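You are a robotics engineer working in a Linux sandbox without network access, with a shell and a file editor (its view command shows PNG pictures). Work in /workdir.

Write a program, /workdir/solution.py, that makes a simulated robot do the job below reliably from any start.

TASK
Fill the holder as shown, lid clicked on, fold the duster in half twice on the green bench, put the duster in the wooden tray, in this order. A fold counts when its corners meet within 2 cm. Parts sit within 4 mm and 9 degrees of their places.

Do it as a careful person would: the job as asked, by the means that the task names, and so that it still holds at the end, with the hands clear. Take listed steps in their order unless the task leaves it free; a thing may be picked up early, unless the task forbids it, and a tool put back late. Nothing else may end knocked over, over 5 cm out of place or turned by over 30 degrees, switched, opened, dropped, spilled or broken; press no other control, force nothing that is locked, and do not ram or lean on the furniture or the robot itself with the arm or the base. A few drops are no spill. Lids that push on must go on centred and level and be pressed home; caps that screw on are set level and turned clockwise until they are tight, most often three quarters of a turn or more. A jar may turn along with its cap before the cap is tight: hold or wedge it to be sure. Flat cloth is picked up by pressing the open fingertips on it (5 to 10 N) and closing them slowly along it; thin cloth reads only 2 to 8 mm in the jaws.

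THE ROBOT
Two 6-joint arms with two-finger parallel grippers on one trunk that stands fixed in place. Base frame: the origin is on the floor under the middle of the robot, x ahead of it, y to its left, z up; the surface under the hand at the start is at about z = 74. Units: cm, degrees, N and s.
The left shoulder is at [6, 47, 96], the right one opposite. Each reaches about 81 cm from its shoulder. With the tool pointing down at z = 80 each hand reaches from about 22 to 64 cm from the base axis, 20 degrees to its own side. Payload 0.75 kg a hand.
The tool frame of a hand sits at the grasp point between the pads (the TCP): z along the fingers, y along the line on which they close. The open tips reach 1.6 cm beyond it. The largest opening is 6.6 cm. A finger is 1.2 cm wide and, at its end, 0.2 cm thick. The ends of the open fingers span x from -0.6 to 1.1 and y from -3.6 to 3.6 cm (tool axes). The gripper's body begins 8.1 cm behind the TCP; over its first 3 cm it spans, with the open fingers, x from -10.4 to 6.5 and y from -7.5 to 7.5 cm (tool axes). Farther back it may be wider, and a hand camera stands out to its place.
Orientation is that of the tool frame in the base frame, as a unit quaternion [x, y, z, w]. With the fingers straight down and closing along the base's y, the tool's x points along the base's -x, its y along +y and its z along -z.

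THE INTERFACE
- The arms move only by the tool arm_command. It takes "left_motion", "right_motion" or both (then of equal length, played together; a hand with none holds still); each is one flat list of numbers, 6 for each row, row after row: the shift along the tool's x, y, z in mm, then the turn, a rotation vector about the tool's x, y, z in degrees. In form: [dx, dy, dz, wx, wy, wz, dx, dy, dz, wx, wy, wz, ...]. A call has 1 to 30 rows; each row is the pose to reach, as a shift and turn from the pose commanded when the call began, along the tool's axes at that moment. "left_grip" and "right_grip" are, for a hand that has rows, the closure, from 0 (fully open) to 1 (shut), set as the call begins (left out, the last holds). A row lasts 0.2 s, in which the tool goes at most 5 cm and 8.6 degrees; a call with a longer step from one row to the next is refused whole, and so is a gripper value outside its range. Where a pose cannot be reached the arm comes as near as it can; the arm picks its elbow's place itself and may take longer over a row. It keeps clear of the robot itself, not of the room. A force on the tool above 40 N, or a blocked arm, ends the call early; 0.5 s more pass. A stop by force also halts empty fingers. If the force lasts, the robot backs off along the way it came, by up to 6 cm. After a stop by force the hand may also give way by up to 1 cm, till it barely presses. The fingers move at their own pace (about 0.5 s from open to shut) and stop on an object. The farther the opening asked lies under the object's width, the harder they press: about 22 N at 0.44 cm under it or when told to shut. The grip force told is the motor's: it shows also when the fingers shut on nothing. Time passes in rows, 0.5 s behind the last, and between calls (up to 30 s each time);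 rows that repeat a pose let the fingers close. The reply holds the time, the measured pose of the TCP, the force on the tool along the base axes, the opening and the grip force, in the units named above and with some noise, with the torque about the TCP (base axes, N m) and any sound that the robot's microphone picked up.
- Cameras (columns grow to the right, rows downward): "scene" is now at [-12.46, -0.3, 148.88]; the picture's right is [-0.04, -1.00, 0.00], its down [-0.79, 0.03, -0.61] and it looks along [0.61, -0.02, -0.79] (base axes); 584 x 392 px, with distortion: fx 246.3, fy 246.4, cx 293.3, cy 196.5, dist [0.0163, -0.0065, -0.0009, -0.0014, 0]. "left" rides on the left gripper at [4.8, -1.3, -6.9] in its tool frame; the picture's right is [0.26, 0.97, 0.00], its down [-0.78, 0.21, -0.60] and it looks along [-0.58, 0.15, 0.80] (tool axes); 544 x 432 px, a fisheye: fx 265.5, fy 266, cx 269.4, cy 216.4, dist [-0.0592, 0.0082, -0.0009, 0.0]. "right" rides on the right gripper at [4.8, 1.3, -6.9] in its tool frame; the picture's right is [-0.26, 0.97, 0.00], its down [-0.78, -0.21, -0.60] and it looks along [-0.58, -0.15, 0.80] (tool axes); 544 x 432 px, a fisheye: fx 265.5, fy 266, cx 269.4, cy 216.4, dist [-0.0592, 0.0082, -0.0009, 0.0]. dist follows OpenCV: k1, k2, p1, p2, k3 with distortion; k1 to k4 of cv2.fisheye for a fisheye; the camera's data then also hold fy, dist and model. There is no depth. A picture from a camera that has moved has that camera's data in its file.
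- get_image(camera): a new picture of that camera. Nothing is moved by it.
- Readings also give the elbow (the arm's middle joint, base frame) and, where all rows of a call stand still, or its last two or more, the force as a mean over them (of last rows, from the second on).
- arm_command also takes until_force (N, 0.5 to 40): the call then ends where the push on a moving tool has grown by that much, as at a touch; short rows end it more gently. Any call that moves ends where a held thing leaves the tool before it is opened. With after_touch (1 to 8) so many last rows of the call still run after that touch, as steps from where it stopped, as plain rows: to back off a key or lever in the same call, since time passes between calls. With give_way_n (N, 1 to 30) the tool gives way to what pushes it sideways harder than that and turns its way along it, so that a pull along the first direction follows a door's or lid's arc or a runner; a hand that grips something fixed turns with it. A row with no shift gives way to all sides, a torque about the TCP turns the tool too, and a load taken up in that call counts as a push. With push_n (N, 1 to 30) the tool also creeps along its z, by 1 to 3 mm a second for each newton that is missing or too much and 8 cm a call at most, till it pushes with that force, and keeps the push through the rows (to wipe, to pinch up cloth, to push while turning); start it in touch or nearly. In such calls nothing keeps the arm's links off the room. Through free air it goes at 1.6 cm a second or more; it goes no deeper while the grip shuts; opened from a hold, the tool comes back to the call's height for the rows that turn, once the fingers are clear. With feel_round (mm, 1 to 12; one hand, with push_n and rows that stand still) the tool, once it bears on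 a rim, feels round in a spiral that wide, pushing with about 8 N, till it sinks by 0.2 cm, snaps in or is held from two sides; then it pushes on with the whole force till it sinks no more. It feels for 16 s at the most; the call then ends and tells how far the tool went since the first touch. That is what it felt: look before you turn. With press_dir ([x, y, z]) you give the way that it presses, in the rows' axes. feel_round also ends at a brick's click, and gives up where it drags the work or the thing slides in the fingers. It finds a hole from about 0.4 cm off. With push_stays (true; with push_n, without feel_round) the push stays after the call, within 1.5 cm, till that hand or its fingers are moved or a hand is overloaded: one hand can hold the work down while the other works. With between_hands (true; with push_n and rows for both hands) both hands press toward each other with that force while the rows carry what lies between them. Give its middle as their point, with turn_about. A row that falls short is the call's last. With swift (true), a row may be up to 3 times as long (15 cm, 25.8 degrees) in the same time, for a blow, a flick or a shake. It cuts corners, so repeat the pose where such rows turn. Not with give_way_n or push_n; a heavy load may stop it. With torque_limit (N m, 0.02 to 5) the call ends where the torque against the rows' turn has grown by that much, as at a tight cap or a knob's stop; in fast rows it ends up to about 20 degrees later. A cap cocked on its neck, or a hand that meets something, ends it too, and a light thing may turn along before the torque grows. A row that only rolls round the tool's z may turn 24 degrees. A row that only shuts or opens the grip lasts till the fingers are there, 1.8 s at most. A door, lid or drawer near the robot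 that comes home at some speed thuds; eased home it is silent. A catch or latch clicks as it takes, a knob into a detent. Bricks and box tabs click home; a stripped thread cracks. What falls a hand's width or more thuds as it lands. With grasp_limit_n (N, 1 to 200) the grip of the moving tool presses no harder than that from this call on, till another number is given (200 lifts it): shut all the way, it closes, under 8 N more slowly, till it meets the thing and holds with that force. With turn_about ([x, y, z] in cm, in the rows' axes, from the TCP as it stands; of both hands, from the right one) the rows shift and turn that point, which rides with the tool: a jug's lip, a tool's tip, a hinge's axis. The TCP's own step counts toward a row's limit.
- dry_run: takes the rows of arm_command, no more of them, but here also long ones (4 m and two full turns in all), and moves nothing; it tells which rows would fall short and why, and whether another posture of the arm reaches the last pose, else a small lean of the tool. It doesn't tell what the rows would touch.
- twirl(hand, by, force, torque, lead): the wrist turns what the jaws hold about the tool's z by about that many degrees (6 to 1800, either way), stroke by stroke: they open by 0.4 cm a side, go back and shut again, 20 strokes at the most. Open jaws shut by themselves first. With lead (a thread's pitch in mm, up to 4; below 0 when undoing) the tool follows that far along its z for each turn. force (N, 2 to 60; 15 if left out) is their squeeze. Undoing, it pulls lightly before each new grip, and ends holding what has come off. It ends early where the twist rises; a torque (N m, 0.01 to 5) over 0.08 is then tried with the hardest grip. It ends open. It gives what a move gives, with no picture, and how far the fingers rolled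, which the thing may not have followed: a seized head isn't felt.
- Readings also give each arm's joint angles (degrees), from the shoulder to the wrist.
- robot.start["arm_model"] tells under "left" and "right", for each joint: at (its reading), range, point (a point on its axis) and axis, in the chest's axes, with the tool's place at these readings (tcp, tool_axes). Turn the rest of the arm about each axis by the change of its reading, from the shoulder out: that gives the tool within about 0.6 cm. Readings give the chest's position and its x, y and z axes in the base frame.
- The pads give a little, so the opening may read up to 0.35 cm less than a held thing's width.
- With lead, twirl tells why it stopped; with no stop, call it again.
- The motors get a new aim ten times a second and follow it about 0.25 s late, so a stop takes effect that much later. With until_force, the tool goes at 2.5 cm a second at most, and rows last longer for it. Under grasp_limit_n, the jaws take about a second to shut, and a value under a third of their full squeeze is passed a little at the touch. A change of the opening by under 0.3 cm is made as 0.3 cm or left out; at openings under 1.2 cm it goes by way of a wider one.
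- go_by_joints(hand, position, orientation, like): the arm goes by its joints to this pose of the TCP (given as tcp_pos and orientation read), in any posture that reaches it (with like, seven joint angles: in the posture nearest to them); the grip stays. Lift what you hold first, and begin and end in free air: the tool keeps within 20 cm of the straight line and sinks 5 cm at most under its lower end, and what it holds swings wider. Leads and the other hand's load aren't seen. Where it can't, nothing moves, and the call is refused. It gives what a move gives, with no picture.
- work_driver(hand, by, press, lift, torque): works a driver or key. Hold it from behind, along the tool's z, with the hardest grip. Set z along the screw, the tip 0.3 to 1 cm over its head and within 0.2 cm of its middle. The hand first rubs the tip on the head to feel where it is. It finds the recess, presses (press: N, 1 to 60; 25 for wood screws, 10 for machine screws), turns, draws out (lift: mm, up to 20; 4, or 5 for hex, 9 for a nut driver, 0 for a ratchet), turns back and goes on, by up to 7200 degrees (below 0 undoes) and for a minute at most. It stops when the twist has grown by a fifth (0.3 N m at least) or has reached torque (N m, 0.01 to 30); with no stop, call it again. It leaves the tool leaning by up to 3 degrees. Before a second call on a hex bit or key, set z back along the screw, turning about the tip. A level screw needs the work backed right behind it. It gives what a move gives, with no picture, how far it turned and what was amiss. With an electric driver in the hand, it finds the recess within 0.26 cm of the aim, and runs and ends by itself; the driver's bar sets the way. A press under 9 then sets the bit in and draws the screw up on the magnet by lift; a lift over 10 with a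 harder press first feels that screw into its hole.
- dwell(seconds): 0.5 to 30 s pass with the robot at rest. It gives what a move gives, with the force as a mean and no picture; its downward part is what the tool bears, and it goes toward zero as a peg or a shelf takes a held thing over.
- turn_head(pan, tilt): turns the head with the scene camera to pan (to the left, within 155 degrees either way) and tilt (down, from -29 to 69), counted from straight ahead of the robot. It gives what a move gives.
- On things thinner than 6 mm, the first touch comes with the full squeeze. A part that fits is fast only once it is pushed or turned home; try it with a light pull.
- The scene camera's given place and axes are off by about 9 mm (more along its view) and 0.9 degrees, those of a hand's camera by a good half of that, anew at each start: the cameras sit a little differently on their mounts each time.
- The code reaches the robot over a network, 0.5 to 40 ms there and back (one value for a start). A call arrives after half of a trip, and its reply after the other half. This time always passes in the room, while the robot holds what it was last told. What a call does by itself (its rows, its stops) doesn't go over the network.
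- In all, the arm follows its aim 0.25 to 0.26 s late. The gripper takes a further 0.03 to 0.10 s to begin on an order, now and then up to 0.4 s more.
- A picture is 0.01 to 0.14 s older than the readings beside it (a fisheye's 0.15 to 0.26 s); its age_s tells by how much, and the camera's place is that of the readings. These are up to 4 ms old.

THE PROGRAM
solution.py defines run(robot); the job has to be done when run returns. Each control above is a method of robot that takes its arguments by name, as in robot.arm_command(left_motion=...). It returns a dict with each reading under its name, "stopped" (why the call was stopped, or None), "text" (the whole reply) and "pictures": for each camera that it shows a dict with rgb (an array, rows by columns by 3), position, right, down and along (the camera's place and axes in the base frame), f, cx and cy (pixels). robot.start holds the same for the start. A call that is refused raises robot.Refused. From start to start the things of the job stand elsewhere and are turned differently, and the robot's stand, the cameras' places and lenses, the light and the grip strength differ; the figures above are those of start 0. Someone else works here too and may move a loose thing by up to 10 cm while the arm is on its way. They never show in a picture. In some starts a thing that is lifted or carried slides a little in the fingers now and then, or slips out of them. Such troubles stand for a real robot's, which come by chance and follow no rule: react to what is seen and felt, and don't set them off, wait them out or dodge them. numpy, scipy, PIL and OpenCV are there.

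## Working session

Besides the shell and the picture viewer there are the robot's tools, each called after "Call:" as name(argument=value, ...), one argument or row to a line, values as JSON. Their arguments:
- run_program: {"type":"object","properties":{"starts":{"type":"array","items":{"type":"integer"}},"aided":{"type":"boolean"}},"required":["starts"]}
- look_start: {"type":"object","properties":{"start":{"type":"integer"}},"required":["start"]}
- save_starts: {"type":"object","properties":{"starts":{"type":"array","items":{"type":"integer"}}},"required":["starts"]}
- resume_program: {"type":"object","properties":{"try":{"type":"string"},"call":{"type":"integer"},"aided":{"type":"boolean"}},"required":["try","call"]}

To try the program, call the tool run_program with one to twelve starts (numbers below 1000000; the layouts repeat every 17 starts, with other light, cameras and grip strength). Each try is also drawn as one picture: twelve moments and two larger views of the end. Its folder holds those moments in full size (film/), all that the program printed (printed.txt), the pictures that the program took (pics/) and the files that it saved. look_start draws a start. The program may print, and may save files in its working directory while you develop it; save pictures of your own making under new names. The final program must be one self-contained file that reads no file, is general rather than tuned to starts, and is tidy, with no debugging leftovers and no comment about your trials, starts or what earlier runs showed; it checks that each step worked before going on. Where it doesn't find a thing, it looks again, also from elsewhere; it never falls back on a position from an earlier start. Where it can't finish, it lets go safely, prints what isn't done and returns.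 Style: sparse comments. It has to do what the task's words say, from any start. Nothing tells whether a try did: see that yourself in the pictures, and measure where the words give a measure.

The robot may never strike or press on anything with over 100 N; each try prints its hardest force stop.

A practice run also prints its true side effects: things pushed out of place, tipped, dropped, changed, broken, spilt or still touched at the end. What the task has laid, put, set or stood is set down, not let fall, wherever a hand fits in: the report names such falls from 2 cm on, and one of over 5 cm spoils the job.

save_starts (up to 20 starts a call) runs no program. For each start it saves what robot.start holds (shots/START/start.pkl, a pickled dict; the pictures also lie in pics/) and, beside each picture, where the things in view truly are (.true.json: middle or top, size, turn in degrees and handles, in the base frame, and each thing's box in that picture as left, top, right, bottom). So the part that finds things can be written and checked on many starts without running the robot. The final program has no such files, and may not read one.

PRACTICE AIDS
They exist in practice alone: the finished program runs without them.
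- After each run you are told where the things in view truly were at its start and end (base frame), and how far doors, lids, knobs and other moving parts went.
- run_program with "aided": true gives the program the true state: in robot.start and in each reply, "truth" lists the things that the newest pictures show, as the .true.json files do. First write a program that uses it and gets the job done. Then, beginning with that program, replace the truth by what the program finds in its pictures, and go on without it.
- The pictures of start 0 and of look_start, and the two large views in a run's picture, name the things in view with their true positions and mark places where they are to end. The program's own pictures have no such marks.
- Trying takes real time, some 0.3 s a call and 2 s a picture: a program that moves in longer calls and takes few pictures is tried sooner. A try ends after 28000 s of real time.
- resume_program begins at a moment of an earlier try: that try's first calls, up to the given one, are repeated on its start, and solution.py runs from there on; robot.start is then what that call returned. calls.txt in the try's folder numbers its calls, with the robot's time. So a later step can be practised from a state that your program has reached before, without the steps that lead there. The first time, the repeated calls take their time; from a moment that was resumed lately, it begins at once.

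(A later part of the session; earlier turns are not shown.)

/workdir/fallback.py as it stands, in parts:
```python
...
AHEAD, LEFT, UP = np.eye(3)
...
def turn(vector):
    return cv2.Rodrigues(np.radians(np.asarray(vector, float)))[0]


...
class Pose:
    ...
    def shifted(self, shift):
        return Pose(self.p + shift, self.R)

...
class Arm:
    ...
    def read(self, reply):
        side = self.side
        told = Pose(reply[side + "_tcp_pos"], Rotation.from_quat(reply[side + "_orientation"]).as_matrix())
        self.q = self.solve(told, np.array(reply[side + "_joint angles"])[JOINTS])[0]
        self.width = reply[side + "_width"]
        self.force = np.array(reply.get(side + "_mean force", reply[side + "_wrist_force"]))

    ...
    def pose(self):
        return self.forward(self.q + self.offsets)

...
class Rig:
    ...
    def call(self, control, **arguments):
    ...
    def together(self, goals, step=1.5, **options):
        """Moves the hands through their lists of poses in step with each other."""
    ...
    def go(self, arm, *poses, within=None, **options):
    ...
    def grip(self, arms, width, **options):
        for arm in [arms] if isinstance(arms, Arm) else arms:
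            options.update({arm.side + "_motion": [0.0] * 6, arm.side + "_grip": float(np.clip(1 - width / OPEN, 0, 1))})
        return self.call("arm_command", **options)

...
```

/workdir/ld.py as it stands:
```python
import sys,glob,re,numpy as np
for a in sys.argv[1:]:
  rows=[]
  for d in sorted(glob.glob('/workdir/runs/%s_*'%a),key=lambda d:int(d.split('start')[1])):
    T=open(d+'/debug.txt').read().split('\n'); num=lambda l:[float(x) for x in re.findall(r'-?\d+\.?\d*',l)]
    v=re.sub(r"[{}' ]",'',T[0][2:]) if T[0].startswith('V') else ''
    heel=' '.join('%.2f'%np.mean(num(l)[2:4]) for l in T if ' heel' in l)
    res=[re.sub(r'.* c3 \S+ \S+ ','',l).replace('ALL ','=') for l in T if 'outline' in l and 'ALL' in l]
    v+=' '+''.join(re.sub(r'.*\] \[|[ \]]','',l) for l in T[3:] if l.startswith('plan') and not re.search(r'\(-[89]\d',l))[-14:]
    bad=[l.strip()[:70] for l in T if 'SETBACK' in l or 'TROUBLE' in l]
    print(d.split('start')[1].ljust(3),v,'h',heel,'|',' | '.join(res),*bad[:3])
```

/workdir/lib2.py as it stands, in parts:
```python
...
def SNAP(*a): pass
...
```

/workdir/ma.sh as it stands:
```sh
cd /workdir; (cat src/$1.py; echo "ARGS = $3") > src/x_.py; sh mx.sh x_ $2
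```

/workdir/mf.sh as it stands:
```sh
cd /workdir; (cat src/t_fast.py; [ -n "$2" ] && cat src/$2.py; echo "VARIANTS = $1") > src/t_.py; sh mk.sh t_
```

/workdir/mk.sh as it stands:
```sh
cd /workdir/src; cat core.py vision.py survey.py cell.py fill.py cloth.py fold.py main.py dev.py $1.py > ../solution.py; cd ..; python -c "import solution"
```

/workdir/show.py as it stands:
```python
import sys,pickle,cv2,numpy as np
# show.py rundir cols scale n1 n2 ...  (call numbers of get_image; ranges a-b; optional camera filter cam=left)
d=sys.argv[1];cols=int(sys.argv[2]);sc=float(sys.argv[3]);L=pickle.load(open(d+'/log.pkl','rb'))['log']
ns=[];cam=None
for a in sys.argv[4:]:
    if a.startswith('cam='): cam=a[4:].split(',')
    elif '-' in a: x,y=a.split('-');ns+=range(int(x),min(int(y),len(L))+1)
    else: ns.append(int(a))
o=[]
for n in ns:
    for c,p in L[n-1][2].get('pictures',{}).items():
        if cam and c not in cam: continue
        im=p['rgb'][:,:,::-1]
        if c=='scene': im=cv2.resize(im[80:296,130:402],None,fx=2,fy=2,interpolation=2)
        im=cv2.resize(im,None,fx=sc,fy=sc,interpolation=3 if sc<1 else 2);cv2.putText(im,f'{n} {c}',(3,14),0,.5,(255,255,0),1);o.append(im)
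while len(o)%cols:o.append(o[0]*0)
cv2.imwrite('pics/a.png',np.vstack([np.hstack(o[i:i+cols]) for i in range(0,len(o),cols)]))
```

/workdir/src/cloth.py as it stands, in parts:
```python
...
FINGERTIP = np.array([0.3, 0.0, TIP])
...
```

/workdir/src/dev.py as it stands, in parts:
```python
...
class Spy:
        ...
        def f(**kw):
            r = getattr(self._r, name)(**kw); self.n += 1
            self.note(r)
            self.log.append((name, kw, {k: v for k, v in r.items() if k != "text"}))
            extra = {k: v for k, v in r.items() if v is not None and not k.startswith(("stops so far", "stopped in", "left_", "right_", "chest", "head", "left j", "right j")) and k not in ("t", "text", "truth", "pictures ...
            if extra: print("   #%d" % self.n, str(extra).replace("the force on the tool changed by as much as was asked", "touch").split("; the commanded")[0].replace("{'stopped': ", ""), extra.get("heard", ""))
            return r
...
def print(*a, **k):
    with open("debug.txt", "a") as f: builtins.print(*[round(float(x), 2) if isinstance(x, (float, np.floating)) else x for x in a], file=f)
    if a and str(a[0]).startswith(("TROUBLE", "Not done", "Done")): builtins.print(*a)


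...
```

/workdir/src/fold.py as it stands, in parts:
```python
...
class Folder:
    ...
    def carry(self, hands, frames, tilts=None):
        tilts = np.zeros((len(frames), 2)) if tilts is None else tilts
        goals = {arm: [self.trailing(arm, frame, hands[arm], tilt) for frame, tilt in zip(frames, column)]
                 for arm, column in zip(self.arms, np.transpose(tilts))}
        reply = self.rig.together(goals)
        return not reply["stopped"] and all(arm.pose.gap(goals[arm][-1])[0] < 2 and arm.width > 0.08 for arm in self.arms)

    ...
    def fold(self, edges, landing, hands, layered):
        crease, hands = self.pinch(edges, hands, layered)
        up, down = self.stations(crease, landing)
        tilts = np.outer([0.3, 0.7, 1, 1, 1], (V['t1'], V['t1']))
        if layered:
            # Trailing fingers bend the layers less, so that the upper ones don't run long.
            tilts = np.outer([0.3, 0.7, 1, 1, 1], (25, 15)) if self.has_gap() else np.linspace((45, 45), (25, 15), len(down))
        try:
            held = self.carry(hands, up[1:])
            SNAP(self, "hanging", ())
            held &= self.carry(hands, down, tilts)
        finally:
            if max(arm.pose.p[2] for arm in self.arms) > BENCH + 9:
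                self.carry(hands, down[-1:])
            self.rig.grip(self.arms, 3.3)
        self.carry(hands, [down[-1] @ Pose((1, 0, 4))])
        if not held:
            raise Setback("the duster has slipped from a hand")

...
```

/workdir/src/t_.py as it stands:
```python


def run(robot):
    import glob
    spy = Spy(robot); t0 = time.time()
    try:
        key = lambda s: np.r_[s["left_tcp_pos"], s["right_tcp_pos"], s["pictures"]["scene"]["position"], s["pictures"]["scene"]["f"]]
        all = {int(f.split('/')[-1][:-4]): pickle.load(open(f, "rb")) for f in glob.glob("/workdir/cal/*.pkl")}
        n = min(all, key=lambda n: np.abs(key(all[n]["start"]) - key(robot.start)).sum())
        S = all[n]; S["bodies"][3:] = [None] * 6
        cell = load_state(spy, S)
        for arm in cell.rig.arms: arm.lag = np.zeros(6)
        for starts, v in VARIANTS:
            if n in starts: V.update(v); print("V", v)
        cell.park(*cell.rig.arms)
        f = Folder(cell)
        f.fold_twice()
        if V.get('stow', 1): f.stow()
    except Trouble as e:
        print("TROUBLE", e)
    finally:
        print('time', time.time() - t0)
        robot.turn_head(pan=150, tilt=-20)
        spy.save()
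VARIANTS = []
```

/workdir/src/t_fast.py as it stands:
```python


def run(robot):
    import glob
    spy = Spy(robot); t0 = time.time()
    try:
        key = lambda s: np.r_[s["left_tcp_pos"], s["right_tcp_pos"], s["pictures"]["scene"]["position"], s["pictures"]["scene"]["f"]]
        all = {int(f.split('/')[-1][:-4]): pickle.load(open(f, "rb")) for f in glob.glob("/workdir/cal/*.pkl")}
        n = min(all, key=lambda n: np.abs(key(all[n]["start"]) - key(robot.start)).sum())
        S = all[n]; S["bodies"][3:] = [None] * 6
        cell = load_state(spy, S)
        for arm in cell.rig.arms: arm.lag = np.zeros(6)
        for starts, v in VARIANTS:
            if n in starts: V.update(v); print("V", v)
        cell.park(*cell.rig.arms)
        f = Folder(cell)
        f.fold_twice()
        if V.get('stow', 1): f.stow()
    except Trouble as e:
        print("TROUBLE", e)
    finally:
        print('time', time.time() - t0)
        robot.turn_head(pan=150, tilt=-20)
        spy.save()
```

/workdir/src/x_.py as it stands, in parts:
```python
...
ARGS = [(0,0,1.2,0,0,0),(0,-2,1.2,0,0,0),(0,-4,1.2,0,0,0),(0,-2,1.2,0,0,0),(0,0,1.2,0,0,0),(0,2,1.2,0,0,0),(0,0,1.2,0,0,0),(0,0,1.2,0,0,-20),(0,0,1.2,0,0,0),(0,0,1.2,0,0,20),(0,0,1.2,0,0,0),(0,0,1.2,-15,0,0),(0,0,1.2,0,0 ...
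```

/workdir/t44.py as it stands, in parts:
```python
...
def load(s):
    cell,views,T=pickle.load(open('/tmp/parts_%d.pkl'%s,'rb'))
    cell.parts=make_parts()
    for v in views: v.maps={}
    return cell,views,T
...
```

```bash
cd /workdir; python ld.py 122 | cut -c1-260; grep -h AGAIN runs/122_*/debug.txt
```

```text
0    (0,15),(0,0) h 0.25 0.55 | x 0.2 2.3 0.1 y 0.1 0.4 0.6 =2.4 | x 0.2 1.8 0 y 0.3 0.3 0.2 =1.8
2    (2,20),(2,0) h 0.55 0.30 | x 0.3 0.8 0 y 1.4 1.3 0.2 =1.5 | x 0.8 0.4 0 y 1.3 0.8 -0.2 =1.7
3    (0,15),(0,0) h 1.15 0.40 | x 0.5 -1.6 -0.7 y 0.9 -1.1 0.4 =2.9 | x 0.3 -0.9 -0.2 y 1.2 -1.3 0.1 =2.7
4    (-1,15),(-1,0) h 0.30 | x 0.5 0.5 -0.1 y 1.1 0.6 0.5 =1.2 | x 0.3 0.9 0.1 y 1.2 0.1 0 =1.3
8    (0,20),(0,0) h 0.45 | x 0.4 0.1 -0.4 y 0.8 1.2 1.8 =1.8 | x 0.7 1.2 0 y 1.0 0.8 0.9 =1.5
9    (0,15),(0,-6) h 0.60 0.40 | x 1.0 -2.2 -3.4 y 1.1 0.1 0.5 =4.4 | x 1.3 -1.3 -3.1 y 1.1 0.8 0.7 =4.5
12   (1,15),(1,0) h 1.00 0.45 | x 1.0 1.1 0.3 y -0.3 2.0 2.2 =2.6 | x 0.8 1.5 0.3 y 0.2 2.3 2.0 =2.8
13   (0,20),(0,0) h 0.50 | x 0.2 -0.9 -0.5 y 0.6 -1.0 0.6 =2.0 | x 0 -0.2 -0.1 y 0.5 -1.4 -0.3 =1.9
34   (0,20),(0,5) h 0.35 | x 0.8 0.9 -0.1 y 0.1 -1.5 -1.4 =1.8 | x 0.5 0.3 -0.1 y 0 -1.3 -1.5 =1.7
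36   (1,20),(1,0) h 0.55 0.45 | x 0.2 0.1 -0.2 y 0.3 2.7 2.7 =2.7 | x 0.2 0.5 0.3 y 0.7 1.8 1.8 =1.9
38   (0,15),(0,0) h 0.40 | x 0.3 0.3 -0.2 y 0.6 0 -0.2 =1.0 | x 0.1 0.1 -0.2 y 0.6 -0.5 -0.6 =1.2
42   (0,15),(0,0) h 0.40 | x 0.2 -0.1 -0.2 y 0.7 0.8 1.3 =1.3 | x 0.2 1.4 -0.1 y 0.7 1.0 0.8 =1.7
  AGAIN ['right'] 0.76 0.0
```

```bash
cd /workdir; cat > t73.py <<'E'
import sys,glob,re,numpy as np
num=lambda l:[float(x) for x in re.findall(r'-?\d+\.?\d*',l)]
starts=[0,34,2,36,3,4,38,8,42,9,12,13]
for s in starts:
    row=[]
    for a in sys.argv[1:]:
        try: T=open('/workdir/runs/%s_start%d/debug.txt'%(a,s)).read().split('\n')
        except: row.append(' '*30); continue
        H=[l for l in T if 'hanging' in l and 'ALL' in l]; O=[l for l in T if 'outline' in l and 'ALL' in l]
        if not H or not O: row.append('-'.ljust(30)); continue
        h=num(H[0].split(' x ')[1]); o=num(O[0].split(' x ')[1])
        hz=h[8] if ' z ' in H[0] else 0
        row.append('h(%4.1f %4.1f %4.1f) x%4.1f t%4.1f'%(h[2],h[5],hz,o[2],o[5]))
    print(str(s).ljust(3),' | '.join(row))
E
python t73.py 118 120 121 122
```

```text
0   -                              | h(-4.1 -0.3  0.3) x 0.0 t 2.0 | h(-1.3 -0.7 -0.1) x-0.2 t 0.6 | h(-2.3 -0.6  0.1) x 0.1 t 0.6
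34  h(-1.9 -0.4  0.0) x-0.5 t 0.9 | h(-0.7  3.8  3.9) x 3.9 t 3.9 | h(-2.5 -0.8  0.1) x 0.0 t 1.4 | h(-1.2 -2.4  0.0) x-0.1 t-1.4
2   -                              | h(-1.7  2.1  0.0) x-0.7 t 2.6 | h(-1.0 -0.6  0.0) x-0.1 t 0.0 | h(-0.5  0.2 -0.1) x 0.0 t 0.2
36  h(-1.7  2.2  3.5) x 3.5 t 2.7 | -                              | h(-2.1 -3.8 -3.4) x-4.4 t-2.9 | h(-0.9  1.0  0.0) x-0.2 t 2.7
3   h(-1.8 -1.2  0.2) x-0.2 t 0.0 | h(-2.1 -0.7  0.2) x-0.3 t 0.3 | -                              | h(-3.5 -0.5  0.0) x-0.7 t 0.4
4   h(-1.4 -0.5  0.0) x-0.2 t 1.3 | h(-0.9 -0.3  0.0) x 0.0 t 1.7 | h(-1.6 -0.5 -0.1) x-0.2 t-0.5 | h(-1.3 -0.4  0.0) x-0.1 t 0.5
38  h(-1.7 -0.5  0.0) x-0.1 t 0.6 | h(-1.4 -0.3  0.0) x-0.1 t 1.4 | h(-1.1  0.2  0.0) x 0.2 t 1.4 | h(-1.6 -1.0 -0.2) x-0.2 t-0.2
8   h(-3.0 -0.9  0.0) x 0.0 t 0.1 | h(-1.9 -0.6 -0.1) x-0.3 t 0.0 | h(-0.9 -1.5  0.4) x-0.5 t 2.4 | h(-3.1 -0.9  0.1) x-0.4 t 1.8
42  h(-1.1 -0.5  0.0) x-0.2 t-0.7 | h(-2.3  0.3  0.0) x 0.0 t 2.1 | h(-1.6 -1.0 -0.1) x-0.4 t-0.7 | h(-2.2 -0.3  0.0) x-0.2 t 1.3
9   h(-1.7 -1.1  0.1) x 0.0 t-0.8 | h(-0.9  2.7  0.3) x 0.3 t 4.1 | h(-3.0 -1.1  0.0) x-0.2 t-0.4 | h(-2.4 -1.5 -2.8) x-3.4 t 0.5
12  h(-2.1 -0.6  0.0) x-0.9 t 0.0 | h(-1.7 -0.5 -0.1) x-0.5 t 0.1 | h(-2.3 -0.8  0.3) x 0.0 t-0.1 | h(-0.4  1.6  0.1) x 0.3 t 2.2
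13  h(-1.5 -0.4  0.0) x-0.4 t 0.7 | h(-1.8 -1.0  0.0) x-0.1 t-0.1 | h(-2.5 -0.5 -0.2) x-0.4 t 1.5 | h(-2.3 -0.7  0.0) x-0.5 t 0.6
```

```bash
cd /workdir; python - <<'E'
p='src/fold.py'; s=open(p).read()
s=s.replace('''            held &= self.carry(hands, down, tilts)
''','''            for k in range(5): #DBG
                held &= self.carry(hands, down[k:k+1], tilts[k:k+1]); SNAP(self, "down%d" % k, ()) if layered else 0 #DBG
''')
s=s.replace('''            self.rig.grip(self.arms, 3.3)
''','''            self.rig.grip(self.arms, 3.3)
            SNAP(self, "opened", ("left", "right")) if layered else 0 #DBG
''')
open(p,'w').write(s)
E
sh mf.sh "[((0,2,3,4,8,9,12,13,34,36,38,42), dict(stow=0))]"
```

```text
(no output)
```

Call:
run_program(
  starts=[0,3,4,8,9,12,13,34,38,42],
  aided=true,
)

```text
start 0: the program ran to its end; ended at 175 s after 98 calls; force stops 0; side effects: none; picture: runs/123_start0/film.png
truly, at the start (base frame, cm): polish tin middle [42.6, 28.0, 76.1], turned -127.0 degrees; lemon oil bottle middle [49.0, 45.1, 78.7], turned 162.0 degrees; round wax brush middle [49.6, 22.2, 79.6], turned -173.0 degrees; pale filler stick middle [43.6, 42.2, 77.1], turned 76.0 degrees; dark filler stick middle [29.1, 27.3, 77.1], turned -91.0 degrees; red lid middle [39.0, 18.1, 74.6], turned 103.0 degrees; duster middle [49.1, -3.8, 74.0], its own corners [[31.6, 14.1, 74.1], [31.5, -20.2, 74.1], [65.7, -21.0, 74.1], [65.8, 13.4, 74.1]], 100% lying open; green bench top [65.0, -3.0, 74.0], turned -90.0 degrees; wooden tray top [45.5, -36.4, 74.5], turned -105.0 degrees; wooden tray middle [45.5, -36.4, 75.5], turned -105.0 degrees; leaflet middle [80.7, 25.6, 87.3], turned -107.0 degrees
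truly, at the end (base frame, cm): duster middle [37.6, -8.5, 74.7], its own corners [[29.5, -0.3, 74.1], [29.8, -0.9, 74.4], [29.3, -0.2, 74.3], [29.3, -0.7, 74.1]], 27% lying open; green bench top [65.0, -3.0, 74.0], turned -90.0 degrees; wooden tray top [45.5, -36.4, 74.5], turned -105.0 degrees; wooden tray middle [45.5, -36.4, 75.5], turned -105.0 degrees

start 3: the program ran to its end; ended at 154 s after 85 calls; force stops 0; side effects: none; picture: runs/123_start3/film.png
truly, at the start (base frame, cm): polish tin middle [36.4, 29.0, 76.1], turned -5.0 degrees; lemon oil bottle middle [26.7, 48.6, 78.7], turned 24.0 degrees; round wax brush middle [24.7, 40.5, 79.6], turned -137.0 degrees; pale filler stick middle [30.2, 33.5, 77.1], turned -83.0 degrees; dark filler stick middle [39.6, 57.8, 77.1], turned -53.0 degrees; red lid middle [27.3, 26.4, 74.6], turned 106.0 degrees; duster middle [39.9, 1.3, 74.0], its own corners [[20.8, 17.4, 74.1], [24.1, -16.8, 74.1], [58.1, -14.1, 74.1], [54.8, 20.0, 74.1]], 100% lying open; green bench top [60.0, 2.0, 74.0], turned -90.0 degrees; wooden tray middle [47.4, -35.8, 75.5], turned -75.0 degrees
truly, at the end (base frame, cm): duster middle [37.2, -8.6, 74.5], its own corners [[29.3, -0.1, 74.1], [29.4, -0.4, 74.4], [28.2, -1.4, 74.1], [30.6, 0.1, 74.2]], 26% lying open; green bench top [60.0, 2.0, 74.0], turned -90.0 degrees; wooden tray middle [47.4, -35.8, 75.5], turned -75.0 degrees

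start 4: the program ran to its end; ended at 150 s after 84 calls; force stops 0; side effects: none; picture: runs/123_start4/film.png
truly, at the start (base frame, cm): polish tin middle [45.1, 20.2, 76.1], turned 174.0 degrees; lemon oil bottle middle [28.2, 36.7, 78.7], turned 114.0 degrees; round wax brush middle [55.0, 48.4, 79.6], turned 48.0 degrees; pale filler stick middle [42.3, 38.7, 77.1], turned -110.0 degrees; dark filler stick middle [47.3, 27.7, 77.1], turned 65.0 degrees; red lid middle [36.2, 23.6, 74.6], turned 104.0 degrees; duster middle [43.7, -6.0, 74.0], its own corners [[26.7, 12.4, 74.1], [25.7, -22.0, 74.1], [59.9, -23.5, 74.1], [60.7, 10.7, 74.1]], 100% lying open; green bench top [65.0, -3.0, 74.0], turned -90.0 degrees; wooden tray top [55.1, -39.1, 74.5], turned -94.0 degrees
truly, at the end (base frame, cm): duster middle [36.8, -8.7, 74.7], its own corners [[29.1, -0.5, 74.1], [28.8, -1.1, 74.4], [28.5, -0.6, 74.2], [28.6, -1.0, 74.1]], 27% lying open; green bench top [65.0, -3.0, 74.0], turned -90.0 degrees; wooden tray middle [55.1, -39.1, 75.5], turned -94.0 degrees

start 8: the program ran to its end; ended at 156 s after 85 calls; force stops 0; side effects: none; picture: runs/123_start8/film.png
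truly, at the start (base frame, cm): polish tin middle [40.7, 20.7, 76.1], turned -104.0 degrees; lemon oil bottle middle [41.3, 39.5, 78.7], turned -97.0 degrees; round wax brush middle [49.6, 29.5, 79.6], turned 103.0 degrees; pale filler stick middle [37.8, 32.3, 77.1], turned 117.0 degrees; dark filler stick middle [56.9, 46.0, 77.1], turned -82.0 degrees; red lid middle [29.5, 40.2, 74.6], turned 76.0 degrees; duster middle [47.6, -4.9, 74.0], its own corners [[30.5, 13.4, 74.1], [29.7, -20.9, 74.1], [63.8, -22.4, 74.1], [64.6, 11.8, 74.1]], 100% lying open; green bench top [65.0, -3.0, 74.0], turned -90.0 degrees; wooden tray top [55.9, -43.3, 74.5], turned -63.0 degrees
truly, at the end (base frame, cm): duster middle [37.2, -9.3, 74.5], its own corners [[29.0, -0.5, 74.1], [28.9, -2.5, 74.4], [28.7, -1.8, 74.2], [29.0, -1.0, 74.2]], 27% lying open; green bench top [65.0, -3.0, 74.0], turned -90.0 degrees; wooden tray top [55.9, -43.3, 74.5], turned -63.0 degrees; wooden tray middle [55.9, -43.3, 75.5], turned -63.0 degrees

start 9: the program ran to its end; ended at 156 s after 84 calls; force stops 0; side effects: none; picture: runs/123_start9/film.png
truly, at the start (base frame, cm): polish tin middle [40.1, 29.4, 76.1], turned 36.0 degrees; lemon oil bottle middle [41.5, 17.8, 78.7], turned 180.0 degrees; round wax brush middle [41.0, 39.8, 79.6], turned -85.0 degrees; pale filler stick middle [32.5, 30.5, 77.1], turned -55.0 degrees; dark filler stick middle [47.7, 43.1, 77.1], turned 42.0 degrees; red lid middle [41.7, 47.8, 74.6], turned 80.0 degrees; duster middle [44.3, -3.4, 74.0], its own corners [[25.5, 13.2, 74.1], [28.0, -21.1, 74.1], [62.2, -19.3, 74.1], [59.7, 15.0, 74.1]], 100% lying open; green bench top [65.0, -3.0, 74.0], turned -90.0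 degrees; wooden tray top [55.9, -44.2, 74.5], turned -75.0 degrees
truly, at the end (base frame, cm): duster middle [37.2, -8.6, 74.8], its own corners [[29.8, 0.4, 74.1], [28.9, -1.4, 74.4], [29.0, -0.4, 74.3], [29.2, -0.7, 74.2]], 26% lying open; green bench top [65.0, -3.0, 74.0], turned -90.0 degrees; wooden tray middle [55.9, -44.2, 75.5], turned -75.0 degrees

start 12: the program ran to its end; ended at 145 s after 79 calls; force stops 0; side effects: none; picture: runs/123_start12/film.png
truly, at the start (base frame, cm): polish tin middle [27.4, 36.7, 76.1], turned -134.0 degrees; lemon oil bottle middle [26.7, 26.8, 78.7], turned 75.0 degrees; round wax brush middle [38.6, 44.1, 79.6], turned 120.0 degrees; pale filler stick middle [32.4, 51.0, 77.1], turned -79.0 degrees; dark filler stick middle [37.2, 35.7, 77.1], turned 15.0 degrees; red lid middle [31.7, 19.6, 74.6], turned 16.0 degrees; duster middle [40.2, -0.9, 74.0], its own corners [[23.2, 17.5, 74.1], [22.2, -16.9, 74.1], [56.4, -18.5, 74.1], [57.2, 15.8, 74.1]], 100% lying open; green bench top [60.0, -3.0, 74.0], turned -90.0 degrees; wooden tray top [51.3, -44.4, 74.5], turned -96.0 degrees
truly, at the end (base frame, cm): duster middle [36.8, -8.0, 74.4], its own corners [[29.2, 0.7, 74.1], [28.7, 0.3, 74.3], [28.5, 0.0, 74.3], [28.4, -0.7, 74.2]], 26% lying open; green bench top [60.0, -3.0, 74.0], turned -90.0 degrees; wooden tray middle [51.3, -44.4, 75.5], turned -96.0 degrees

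start 13: the program ran to its end; ended at 81 s after 37 calls; force stops 0; side effects: none; picture: runs/123_start13/film.png
truly, at the start (base frame, cm): polish tin middle [45.0, 33.1, 76.1], turned -153.0 degrees; lemon oil bottle middle [44.9, 61.3, 78.7], turned 135.0 degrees; round wax brush middle [48.6, 40.9, 79.6], turned -35.0 degrees; pale filler stick middle [49.1, 54.9, 77.1], turned -142.0 degrees; dark filler stick middle [36.3, 27.8, 77.1], turned -67.0 degrees; red lid middle [33.7, 49.2, 74.6], turned 39.0 degrees; duster middle [43.5, 4.9, 74.0], its own corners [[26.9, 23.7, 74.1], [25.1, -10.6, 74.1], [59.2, -13.1, 74.1], [61.0, 21.2, 74.1]], 100% lying open; green bench top [65.0, 7.0, 74.0], turned -90.0 degrees; wooden tray top [48.6, -33.5, 74.5], turned -78.0 degrees; wooden tray middle [48.6, -33.5, 75.5], turned -78.0 degrees
truly, at the end (base frame, cm): polish tin middle [45.0, 33.1, 76.1], turned -153.0 degrees; dark filler stick middle [36.3, 27.8, 77.1], turned -67.0 degrees; duster middle [42.3, -12.2, 74.9], its own corners [[34.5, 5.0, 74.1], [37.8, -22.3, 74.1], [39.7, -22.1, 74.1], [34.5, 4.1, 74.1]], 46% lying open; green bench top [65.0, 7.0, 74.0], turned -90.0 degrees; wooden tray top [48.6, -33.5, 74.5], turned -78.0 degrees; wooden tray middle [48.6, -33.5, 75.5], turned -78.0 degrees
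TROUBLE the duster can't be drawn within reach

start 34: the program ran to its end; ended at 167 s after 90 calls; force stops 0; side effects: none; picture: runs/123_start34/film.png
truly, at the start (base frame, cm): polish tin middle [42.6, 28.0, 76.1], turned -127.0 degrees; lemon oil bottle middle [49.0, 45.1, 78.7], turned 162.0 degrees; round wax brush middle [49.6, 22.2, 79.6], turned -173.0 degrees; pale filler stick middle [43.6, 42.2, 77.1], turned 76.0 degrees; dark filler stick middle [29.1, 27.3, 77.1], turned -91.0 degrees; red lid middle [39.0, 18.1, 74.6], turned 103.0 degrees; duster middle [49.1, -3.8, 74.0], its own corners [[31.6, 14.1, 74.1], [31.5, -20.2, 74.1], [65.7, -21.0, 74.1], [65.8, 13.4, 74.1]], 100% lying open; green bench top [65.0, -3.0, 74.0], turned -90.0 degrees; wooden tray top [45.5, -36.4, 74.5], turned -105.0 degrees; leaflet middle [80.7, 25.6, 87.3], turned -107.0 degrees
truly, at the end (base frame, cm): duster middle [37.9, -8.8, 74.6], its own corners [[29.9, -1.2, 74.1], [29.5, -1.2, 74.3], [29.4, -0.7, 74.2], [29.6, -1.3, 74.1]], 27% lying open; green bench top [65.0, -3.0, 74.0], turned -90.0 degrees; wooden tray top [45.5, -36.4, 74.5], turned -105.0 degrees; wooden tray middle [45.5, -36.4, 75.5], turned -105.0 degrees

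start 38: the program ran to its end; ended at 152 s after 84 calls; force stops 0; side effects: none; picture: runs/123_start38/film.png
truly, at the start (base frame, cm): polish tin middle [45.1, 20.2, 76.1], turned 174.0 degrees; lemon oil bottle middle [28.3, 36.7, 78.7], turned 114.0 degrees; round wax brush middle [55.0, 48.4, 79.6], turned 48.0 degrees; pale filler stick middle [42.3, 38.7, 77.1], turned -110.0 degrees; dark filler stick middle [47.3, 27.7, 77.1], turned 65.0 degrees; red lid middle [36.2, 23.6, 74.6], turned 104.0 degrees; duster middle [43.7, -6.0, 74.0], its own corners [[26.7, 12.4, 74.1], [25.7, -22.0, 74.1], [59.9, -23.6, 74.1], [60.7, 10.7, 74.1]], 100% lying open; green bench top [65.0, -3.0, 74.0], turned -90.0 degrees; wooden tray top [55.1, -39.1, 74.5], turned -94.0 degrees
truly, at the end (base frame, cm): duster middle [37.1, -8.2, 74.7], its own corners [[29.2, 0.3, 74.1], [29.0, -0.5, 74.4], [28.8, -0.2, 74.3], [29.0, -0.5, 74.2]], 26% lying open; wooden tray top [55.1, -39.1, 74.5], turned -94.0 degrees; wooden tray middle [55.1, -39.1, 75.5], turned -94.0 degrees

start 42: the program ran to its end; ended at 158 s after 88 calls; force stops 0; side effects: none; picture: runs/123_start42/film.png
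truly, at the start (base frame, cm): polish tin middle [40.7, 20.7, 76.1], turned -104.0 degrees; lemon oil bottle middle [41.3, 39.5, 78.7], turned -97.0 degrees; round wax brush middle [49.6, 29.5, 79.6], turned 103.0 degrees; pale filler stick middle [37.8, 32.3, 77.1], turned 117.0 degrees; dark filler stick middle [56.9, 46.0, 77.1], turned -82.0 degrees; red lid middle [29.5, 40.2, 74.6], turned 76.0 degrees; duster middle [47.6, -4.9, 74.0], its own corners [[30.5, 13.4, 74.1], [29.7, -20.9, 74.1], [63.8, -22.4, 74.1], [64.6, 11.9, 74.1]], 100% lying open; green bench top [65.0, -3.0, 74.0], turned -90.0 degrees; wooden tray top [55.9, -43.3, 74.5], turned -63.0 degrees
truly, at the end (base frame, cm): duster middle [37.1, -9.0, 74.6], its own corners [[29.2, -0.3, 74.1], [29.3, -0.7, 74.4], [28.9, -1.0, 74.3], [29.1, -1.1, 74.2]], 27% lying open; wooden tray top [55.9, -43.3, 74.5], turned -63.0 degrees; wooden tray middle [55.9, -43.3, 75.5], turned -63.0 degrees
```

```bash
cd /workdir; python - <<'E'
import glob,re
num=lambda l:[float(x) for x in re.findall(r'-?\d+\.?\d*',l)]
for d in sorted(glob.glob('runs/123_*'),key=lambda d:int(d.split('start')[1])):
    T=[l for l in open(d+'/debug.txt').read().split('\n') if 'ALL' in l]
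    o=[]
    for l in T:
        v=num(l.split(' x ')[1]); o.append('%4.1f,%4.1f'%(v[2],v[5]))
    print(d.split('start')[1].ljust(3),' | '.join(o), T[-1].split(' x ')[1] if T else '')
E
cut -c1-170 runs/123_start13/debug.txt; grep -h "down\|opened" runs/123_start3/debug.txt runs/123_start8/debug.txt
```

```text
0   -2.3,-0.7 | -0.7, 0.3 | -1.0, 0.5 | -0.2, 0.5 |  0.0, 0.6 |  0.1, 0.5 |  0.0, 0.5 |  0.0, 0.5 0.2 0.5 0 y 0.4 -0.2 0.5 ALL 0.9
3   -3.5,-2.6 | -2.3,-3.7 | -1.4,-2.7 | -2.6,-1.6 | -2.3,-1.4 | -2.4,-1.6 | -2.4,-1.5 | -2.4,-1.5 -1.3 -1.2 -2.4 y -0.2 -0.5 -1.5 ALL 2.8
4   -1.3,-1.3 | -1.1, 0.0 | -0.9, 0.4 | -0.2, 0.3 | -0.1, 0.4 | -0.1, 0.4 | -0.1, 0.4 | -0.1, 0.4 0.5 0.2 -0.1 y 0.5 -0.1 0.4 ALL 0.7
8   -2.4,-1.4 | -4.0,-0.8 | -0.2,-0.9 | -0.4,-0.7 | -0.3,-0.8 | -0.2,-0.7 | -0.2,-0.7 | -0.3,-0.8 0 -0.1 -0.3 y 0.5 -1.5 -0.8 ALL 2.0
9   -2.3,-1.1 | -3.5, 0.0 | -1.0, 0.4 | -0.2, 0.3 | -0.1, 0.4 | -0.1, 0.4 | -0.2, 0.3 | -0.2, 0.3 0.6 -0.3 -0.2 y 1.1 -0.7 0.3 ALL 2.0
12  -1.9,-0.1 | -2.7, 0.2 |  0.0, 0.5 |  0.2, 0.7 |  0.1, 0.7 |  0.1, 0.6 |  0.1, 0.7 |  0.1, 0.7 0.8 0.3 0.1 y 1.4 1.0 0.7 ALL 1.6
13   
34  -2.1,-0.8 | -4.2, 0.2 | -1.1, 0.8 | -0.2, 0.7 |  0.0, 0.7 | -0.1, 0.8 | -0.2, 0.6 | -0.2, 0.6 0.3 -0.1 -0.2 y 0.1 0.1 0.6 ALL 0.7
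38  -1.6,-1.1 | -3.4, 0.4 | -0.9, 0.4 | -1.2, 0.4 | -0.1, 0.3 | -0.1, 0.3 | -0.2, 0.3 | -0.2, 0.3 0.2 0 -0.2 y 0.8 0 0.3 ALL 0.9
42  -1.5,-0.6 | -3.1, 0.0 | -0.6, 0.2 | -0.2, 0.1 | -0.1, 0.0 | -0.2, 0.1 | -0.2, 0.1 | -0.2, 0.1 0.1 0.2 -0.2 y 0.8 0.4 0.1 ALL 0.8
V {'stow': 0}
4 outline area 1186 ext 34.5 33.4 c3 61.0 21.2 c0 -34.1 2.5 c1-2 -34.1 2.5 c2 -1.8 -34.3
plan [0. 0. 0.] [29.35 -2.5  74.  ] [(-94, 0), (86, 0)]
  rim [44.66 21.36] ends 2 0.38
  rim [ 42.48 -12.74] ends 2 0.59
   bear 0 [-0.03  0.19  0.14] tilt -0.06 F [1.02 0.54 8.38]
   bear 0 [-0.15 -0.04  0.1 ] tilt 0.01 F [-0.12 -0.08  7.36]
20 pinched c3 58.7 21.4 c0 -29.5 2.2 c1-2 -29.8 2.3 c2 -1.6 -34.4 w 0.73 0.26
24 hanging c3 21.0 14.6 c0 -0.3 0.9 c1-2 -1.3 0.7 c2 1.6 -34.2 w 0.2 0.23
36 outline area 539 ext 15.3 29.7 c3 34.5 4.1 c0 0 0.9 c1-2 -1.9 -0.2 c2 5.2 -26.2
plan [-6.36  6.36  0.  ] [29.8 -8.  74. ] [(0, 20), (0, -6)]
TROUBLE the duster can't be drawn within reach
time 134.02
67 down0 c3 20.2 1.0 x -0.1 -2.1 -2.3 y -1.0 -2.9 -3.7 z -1.9 0.6 -0.8 ALL 4.4
69 down1 c3 25.4 0.9 x -1.2 -1.8 -1.4 y -0.9 -1.5 -2.7 z -1.2 0.6 -1.2 ALL 3.3
71 down2 c3 28.2 0.2 x -1.4 -1.1 -2.6 y -0.3 -0.6 -1.6 ALL 3.1
73 down3 c3 29.3 0.3 x -1.4 -0.9 -2.3 y -0.3 -0.4 -1.4 ALL 2.7
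75 down4 c3 30.6 0.1 x -1.3 -1.0 -2.4 y -0.2 -0.4 -1.6 ALL 2.9
78 opened c3 30.6 0.1 x -1.3 -1.2 -2.4 y -0.2 -0.5 -1.5 ALL 2.8
67 down0 c3 23.1 -0.8 x 0.6 -4.0 -4.0 y 0.5 -1.7 -0.8 z 0.1 0.5 0 ALL 5.1
69 down1 c3 23.4 -0.9 x 0.5 -1.6 -0.2 y 0.4 -1.7 -0.9 z 0 0.7 -0.1 ALL 3.1
71 down2 c3 21.9 -1.1 x 0.4 -0.4 -0.4 y 0.5 -1.6 -0.7 z -0.2 0.6 0.1 ALL 2.4
73 down3 c3 25.5 -0.8 x 0.1 -0.1 -0.3 y 0.5 -1.6 -0.8 ALL 2.1
75 down4 c3 28.9 -1.0 x 0.1 0 -0.2 y 0.5 -1.5 -0.7 ALL 2.0
78 opened c3 28.9 -1.0 x 0.1 0 -0.2 y 0.5 -1.5 -0.7 ALL 2.0
```

View /workdir/runs/123_start13/film.png

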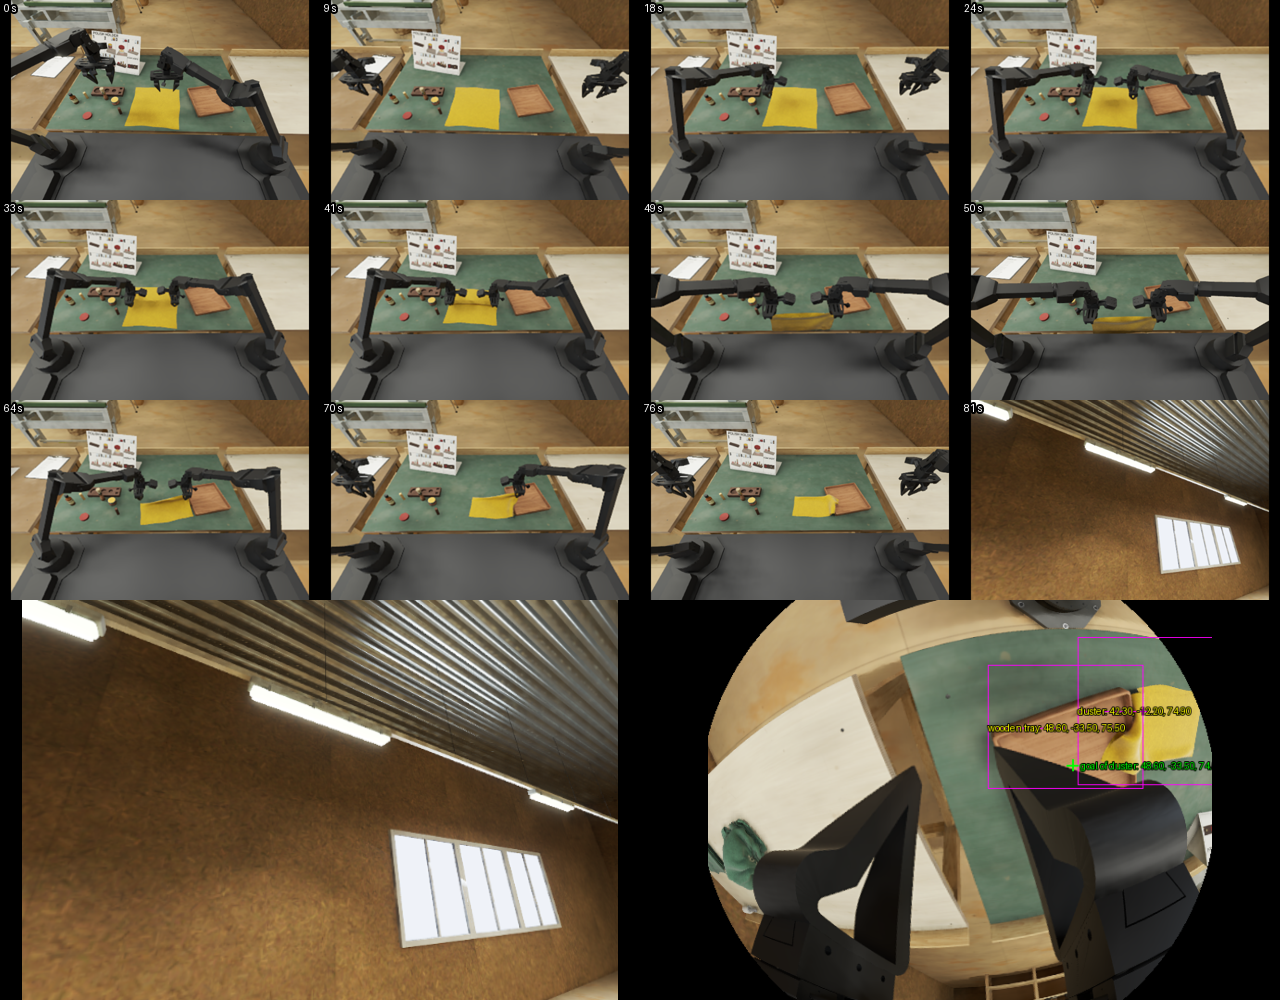

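```bash
cd /workdir; python - <<'E'
import pickle,numpy as np
np.set_printoptions(precision=1,suppress=True)
L=pickle.load(open('runs/123_start13/log.pkl','rb'))['log']
for i,(n,kw,r) in enumerate(L[18:36],19):
    if n=='arm_command': print(i,round(r['t'],1),len(kw.get('left_motion',kw.get('right_motion')))//6,np.array(r['left_tcp_pos']),np.array(r['right_tcp_pos']),r['left_width'],r['right_width'],r['stopped'])
E
```

```text
19 41.1 1 [44.1 19.5 75.6] [42.2 -9.8 75.8] 0.73 0.26 None
21 42.7 5 [44.  19.5 78.2] [42.1 -9.9 78.4] 0.2 0.23 None
22 48.6 26 [24.2 13.6 93.8] [ 23.6 -16.1  94.1] 0.2 0.23 None
23 50.2 5 [22.  12.9 93.7] [ 21.5 -16.7  94.2] 0.2 0.23 None
25 52.6 9 [22.  12.9 85.8] [ 21.8 -16.7  85.8] 0.2 0.23 None
26 54.5 7 [27.4 12.9 85.1] [ 27.3 -16.6  85.5] 0.2 0.23 None
27 56.5 7 [32.7 12.8 83.7] [ 32.7 -16.4  84. ] 0.2 0.23 None
28 58.5 7 [37.9 12.6 81.6] [ 38.3 -16.3  82.1] 0.2 0.23 None
29 60.4 7 [43.2 12.5 79.4] [ 43.2 -16.5  79.7] 0.2 0.23 None
30 61.4 1 [43.2 12.5 79.4] [ 43.3 -16.4  79.6] 3.3 3.33 None
31 63.7 9 [43.6 12.8 83.1] [ 43.3 -16.5  83.4] 3.3 3.33 None
32 65.9 8 [43.5 19.9 85. ] [ 43.5 -23.4  85.5] 3.3 3.33 None
33 70.4 20 [ 29.1  52.5 102. ] [ 43.5 -23.4  85.5] 3.3 3.33 None
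34 75.0 20 [ 29.1  52.4 102. ] [ 29.9 -51.  102.1] 3.3 3.33 None
```

```bash
cd /workdir; cat mx.sh; cat > src/x11.py <<'E'

def exp(f):
    cell, rig = f.cell, f.rig
    SNAP(f, 'start', ('right',))
    for kind, v in ARGS:
        if kind == 'back': rig.together({arm: [arm.pose @ Pose(-v * UP)] for arm in f.arms})
        if kind == 'up': rig.together({arm: [arm.pose.shifted(v)] for arm in f.arms})
        if kind == 'grip': rig.grip(f.arms, v)
        SNAP(f, '%s %s' % (kind, v), ('right',))
E
sh ma.sh x11 c13 "[('up',(1,0,4)),('up',(0,0,3)),('grip',6.6),('grip',0),('grip',4)]"; sed -n 28,36p runs/123_start13/calls.txt | cut -c1-100
```

```text
cd /workdir/src; cat core.py vision.py survey.py cell.py fill.py cloth.py fold.py main.py dev.py x.py $1.py | sed "s/^STATE = ''/STATE = '$2'/" > ../solution.py; cd ..; python -c "import solution"
28 58.5 s arm_command
29 60.4 s arm_command
30 61.4 s arm_command
31 63.7 s arm_command
32 65.9 s arm_command
33 70.4 s arm_command
34 75.0 s arm_command
35 76.0 s turn_head
36 76.1 s get_image
```

Call:
resume_program(
  try="123_start13",
  call=30,
  aided=true,
)

```text
start 13: the program ran to its end; ended at 63 s after 3 calls; force stops 0; side effects: duster is still touched; picture: runs/124_start13/film.png
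truly, at the start (base frame, cm): polish tin middle [45.0, 33.1, 76.1], turned -153.0 degrees; lemon oil bottle middle [44.9, 61.3, 78.7], turned 135.0 degrees; round wax brush middle [48.6, 40.9, 79.6], turned -35.0 degrees; pale filler stick middle [49.1, 54.9, 77.1], turned -142.0 degrees; dark filler stick middle [36.3, 27.8, 77.1], turned -67.0 degrees; red lid middle [33.7, 49.2, 74.6], turned 39.0 degrees; duster middle [43.5, 4.9, 74.0], its own corners [[26.9, 23.7, 74.1], [25.1, -10.6, 74.1], [59.2, -13.1, 74.1], [61.0, 21.2, 74.1]], 100% lying open; green bench top [65.0, 7.0, 74.0], turned -90.0 degrees; wooden tray top [48.6, -33.5, 74.5], turned -78.0 degrees; wooden tray middle [48.6, -33.5, 75.5], turned -78.0 degrees
truly, at the end (base frame, cm): polish tin middle [45.0, 33.1, 76.1], turned -153.0 degrees; lemon oil bottle middle [44.9, 61.3, 78.7], turned 135.0 degrees; round wax brush middle [48.6, 40.9, 79.6], turned -35.0 degrees; pale filler stick middle [49.1, 54.9, 77.1], turned -142.0 degrees; dark filler stick middle [36.3, 27.8, 77.1], turned -67.0 degrees; red lid middle [33.7, 49.2, 74.6], turned 39.0 degrees; duster middle [37.8, -3.7, 74.9], its own corners [[27.6, 13.0, 74.1], [32.4, -21.1, 74.2], [32.5, -21.9, 74.1], [27.8, 12.1, 74.1]], 50% lying open; green bench top [65.0, 7.0, 74.0], turned -90.0 degrees; wooden tray top [48.6, -33.5, 74.5], turned -78.0 degrees; wooden tray middle [48.6, -33.5, 75.5], turned -78.0 degrees
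TROUBLE the left hand can't reach [44.8 11.9 86.6]
```

```bash
cd /workdir; python show.py runs/124_start13 2 1 1-9; cat runs/124_start13/debug.txt
```

```text
1 start c3 27.6 14.1 c0 -0.1 0.8 c1-2 -0.1 0.8 c2 2.1 -34.4
3 up (1, 0, 4) c3 27.8 12.1 c0 -0.2 0.9 c1-2 -0.1 0.8 c2 4.7 -34.0
TROUBLE the left hand can't reach [44.8 11.9 86.6]
```

View /workdir/pics/a.png

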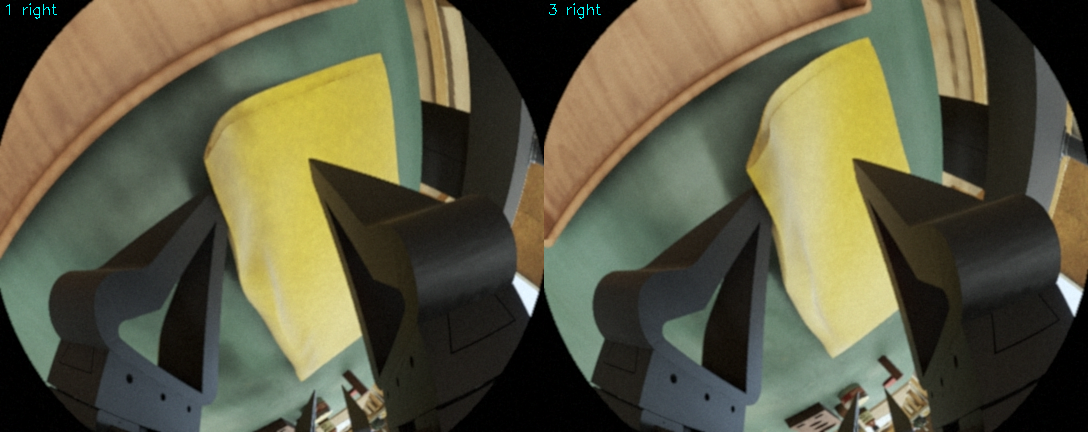

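```bash
cd /workdir; cat > src/x11.py <<'E'

def exp(f):
    cell, rig = f.cell, f.rig; arm = f.right
    for kind, v in ARGS:
        if kind == 'back': rig.go(arm, arm.pose @ Pose(-v * UP), step=1.5)
        if kind == 'up': rig.go(arm, arm.pose.shifted(v), step=1.5)
        if kind == 'tilt': rig.go(arm, Pose(arm.pose(FINGERTIP), turn([0, v, 0])) @ Pose(-arm.pose(FINGERTIP)) @ arm.pose)
        if kind == 'grip': rig.grip(arm, v)
        if kind == 'shake': rig.call('arm_command', right_motion=[*v, 0, 0, 0, 0, 0, 0, 0, 0, 0] * 3, swift=True)
        SNAP(f, '%s %s' % (kind, v), ('right',))
E
sh ma.sh x11 c13 "[('back',3),('back',3),('grip',6.6),('grip',0),('grip',4),('tilt',-30),('shake',(0,0,-20))]"
```

```text
(no output)
```

Call:
resume_program(
  try="123_start13",
  call=30,
  aided=true,
)

```text
start 13: the program ran to its end; ended at 72 s after 14 calls; force stops 0; side effects: duster is still touched; picture: runs/125_start13/film.png
truly, at the start (base frame, cm): polish tin middle [45.0, 33.1, 76.1], turned -153.0 degrees; lemon oil bottle middle [44.9, 61.3, 78.7], turned 135.0 degrees; round wax brush middle [48.6, 40.9, 79.6], turned -35.0 degrees; pale filler stick middle [49.1, 54.9, 77.1], turned -142.0 degrees; dark filler stick middle [36.3, 27.8, 77.1], turned -67.0 degrees; red lid middle [33.7, 49.2, 74.6], turned 39.0 degrees; duster middle [43.5, 4.9, 74.0], its own corners [[26.9, 23.7, 74.1], [25.1, -10.6, 74.1], [59.2, -13.1, 74.1], [61.0, 21.2, 74.1]], 100% lying open; green bench top [65.0, 7.0, 74.0], turned -90.0 degrees; wooden tray top [48.6, -33.5, 74.5], turned -78.0 degrees; wooden tray middle [48.6, -33.5, 75.5], turned -78.0 degrees
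truly, at the end (base frame, cm): polish tin middle [45.0, 33.1, 76.1], turned -153.0 degrees; lemon oil bottle middle [44.9, 61.3, 78.7], turned 135.0 degrees; round wax brush middle [48.6, 40.9, 79.6], turned -35.0 degrees; pale filler stick middle [49.1, 54.9, 77.1], turned -142.0 degrees; dark filler stick middle [36.3, 27.8, 77.1], turned -67.0 degrees; red lid middle [33.7, 49.2, 74.6], turned 39.0 degrees; duster middle [40.5, -5.0, 75.8], its own corners [[28.6, 9.9, 74.1], [37.7, -22.8, 75.1], [37.9, -22.9, 75.1], [28.8, 9.1, 74.1]], 46% lying open; green bench top [65.0, 7.0, 74.0], turned -90.0 degrees; wooden tray top [48.6, -33.5, 74.5], turned -78.0 degrees; wooden tray middle [48.6, -33.5, 75.5], turned -78.0 degrees
```

```bash
cd /workdir; python show.py runs/125_start13 4 0.6 1-19; cat runs/125_start13/debug.txt
```

```text
2 back 3 c3 27.8 12.2 c0 -0.2 0.8 c1-2 -0.1 0.8 c2 5.0 -34.1
4 back 3 c3 28.2 10 c0 -0.2 0.8 c1-2 -0.2 0.7 c2 8.1 -33.2
6 grip 6.6 c3 28.3 9.5 c0 -0.2 0.8 c1-2 -0.3 0.4 c2 9.1 -32.5 w 3.3 6.6
8 grip 0 c3 28.4 9.5 c0 -0.3 0.8 c1-2 -0.3 0.3 c2 9.0 -32.5 w 3.3 0.2
10 grip 4 c3 28.4 9.5 c0 -0.3 0.8 c1-2 -0.3 0.3 c2 9.0 -32.5 w 3.3 3.99
12 tilt -30 c3 28.5 9.5 c0 -0.3 0.8 c1-2 -0.2 0.3 c2 8.9 -32.5
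14 shake (0, 0, -20) c3 28.8 9.2 c0 -0.2 0.8 c1-2 -0.2 0.1 c2 9.1 -32.1
```

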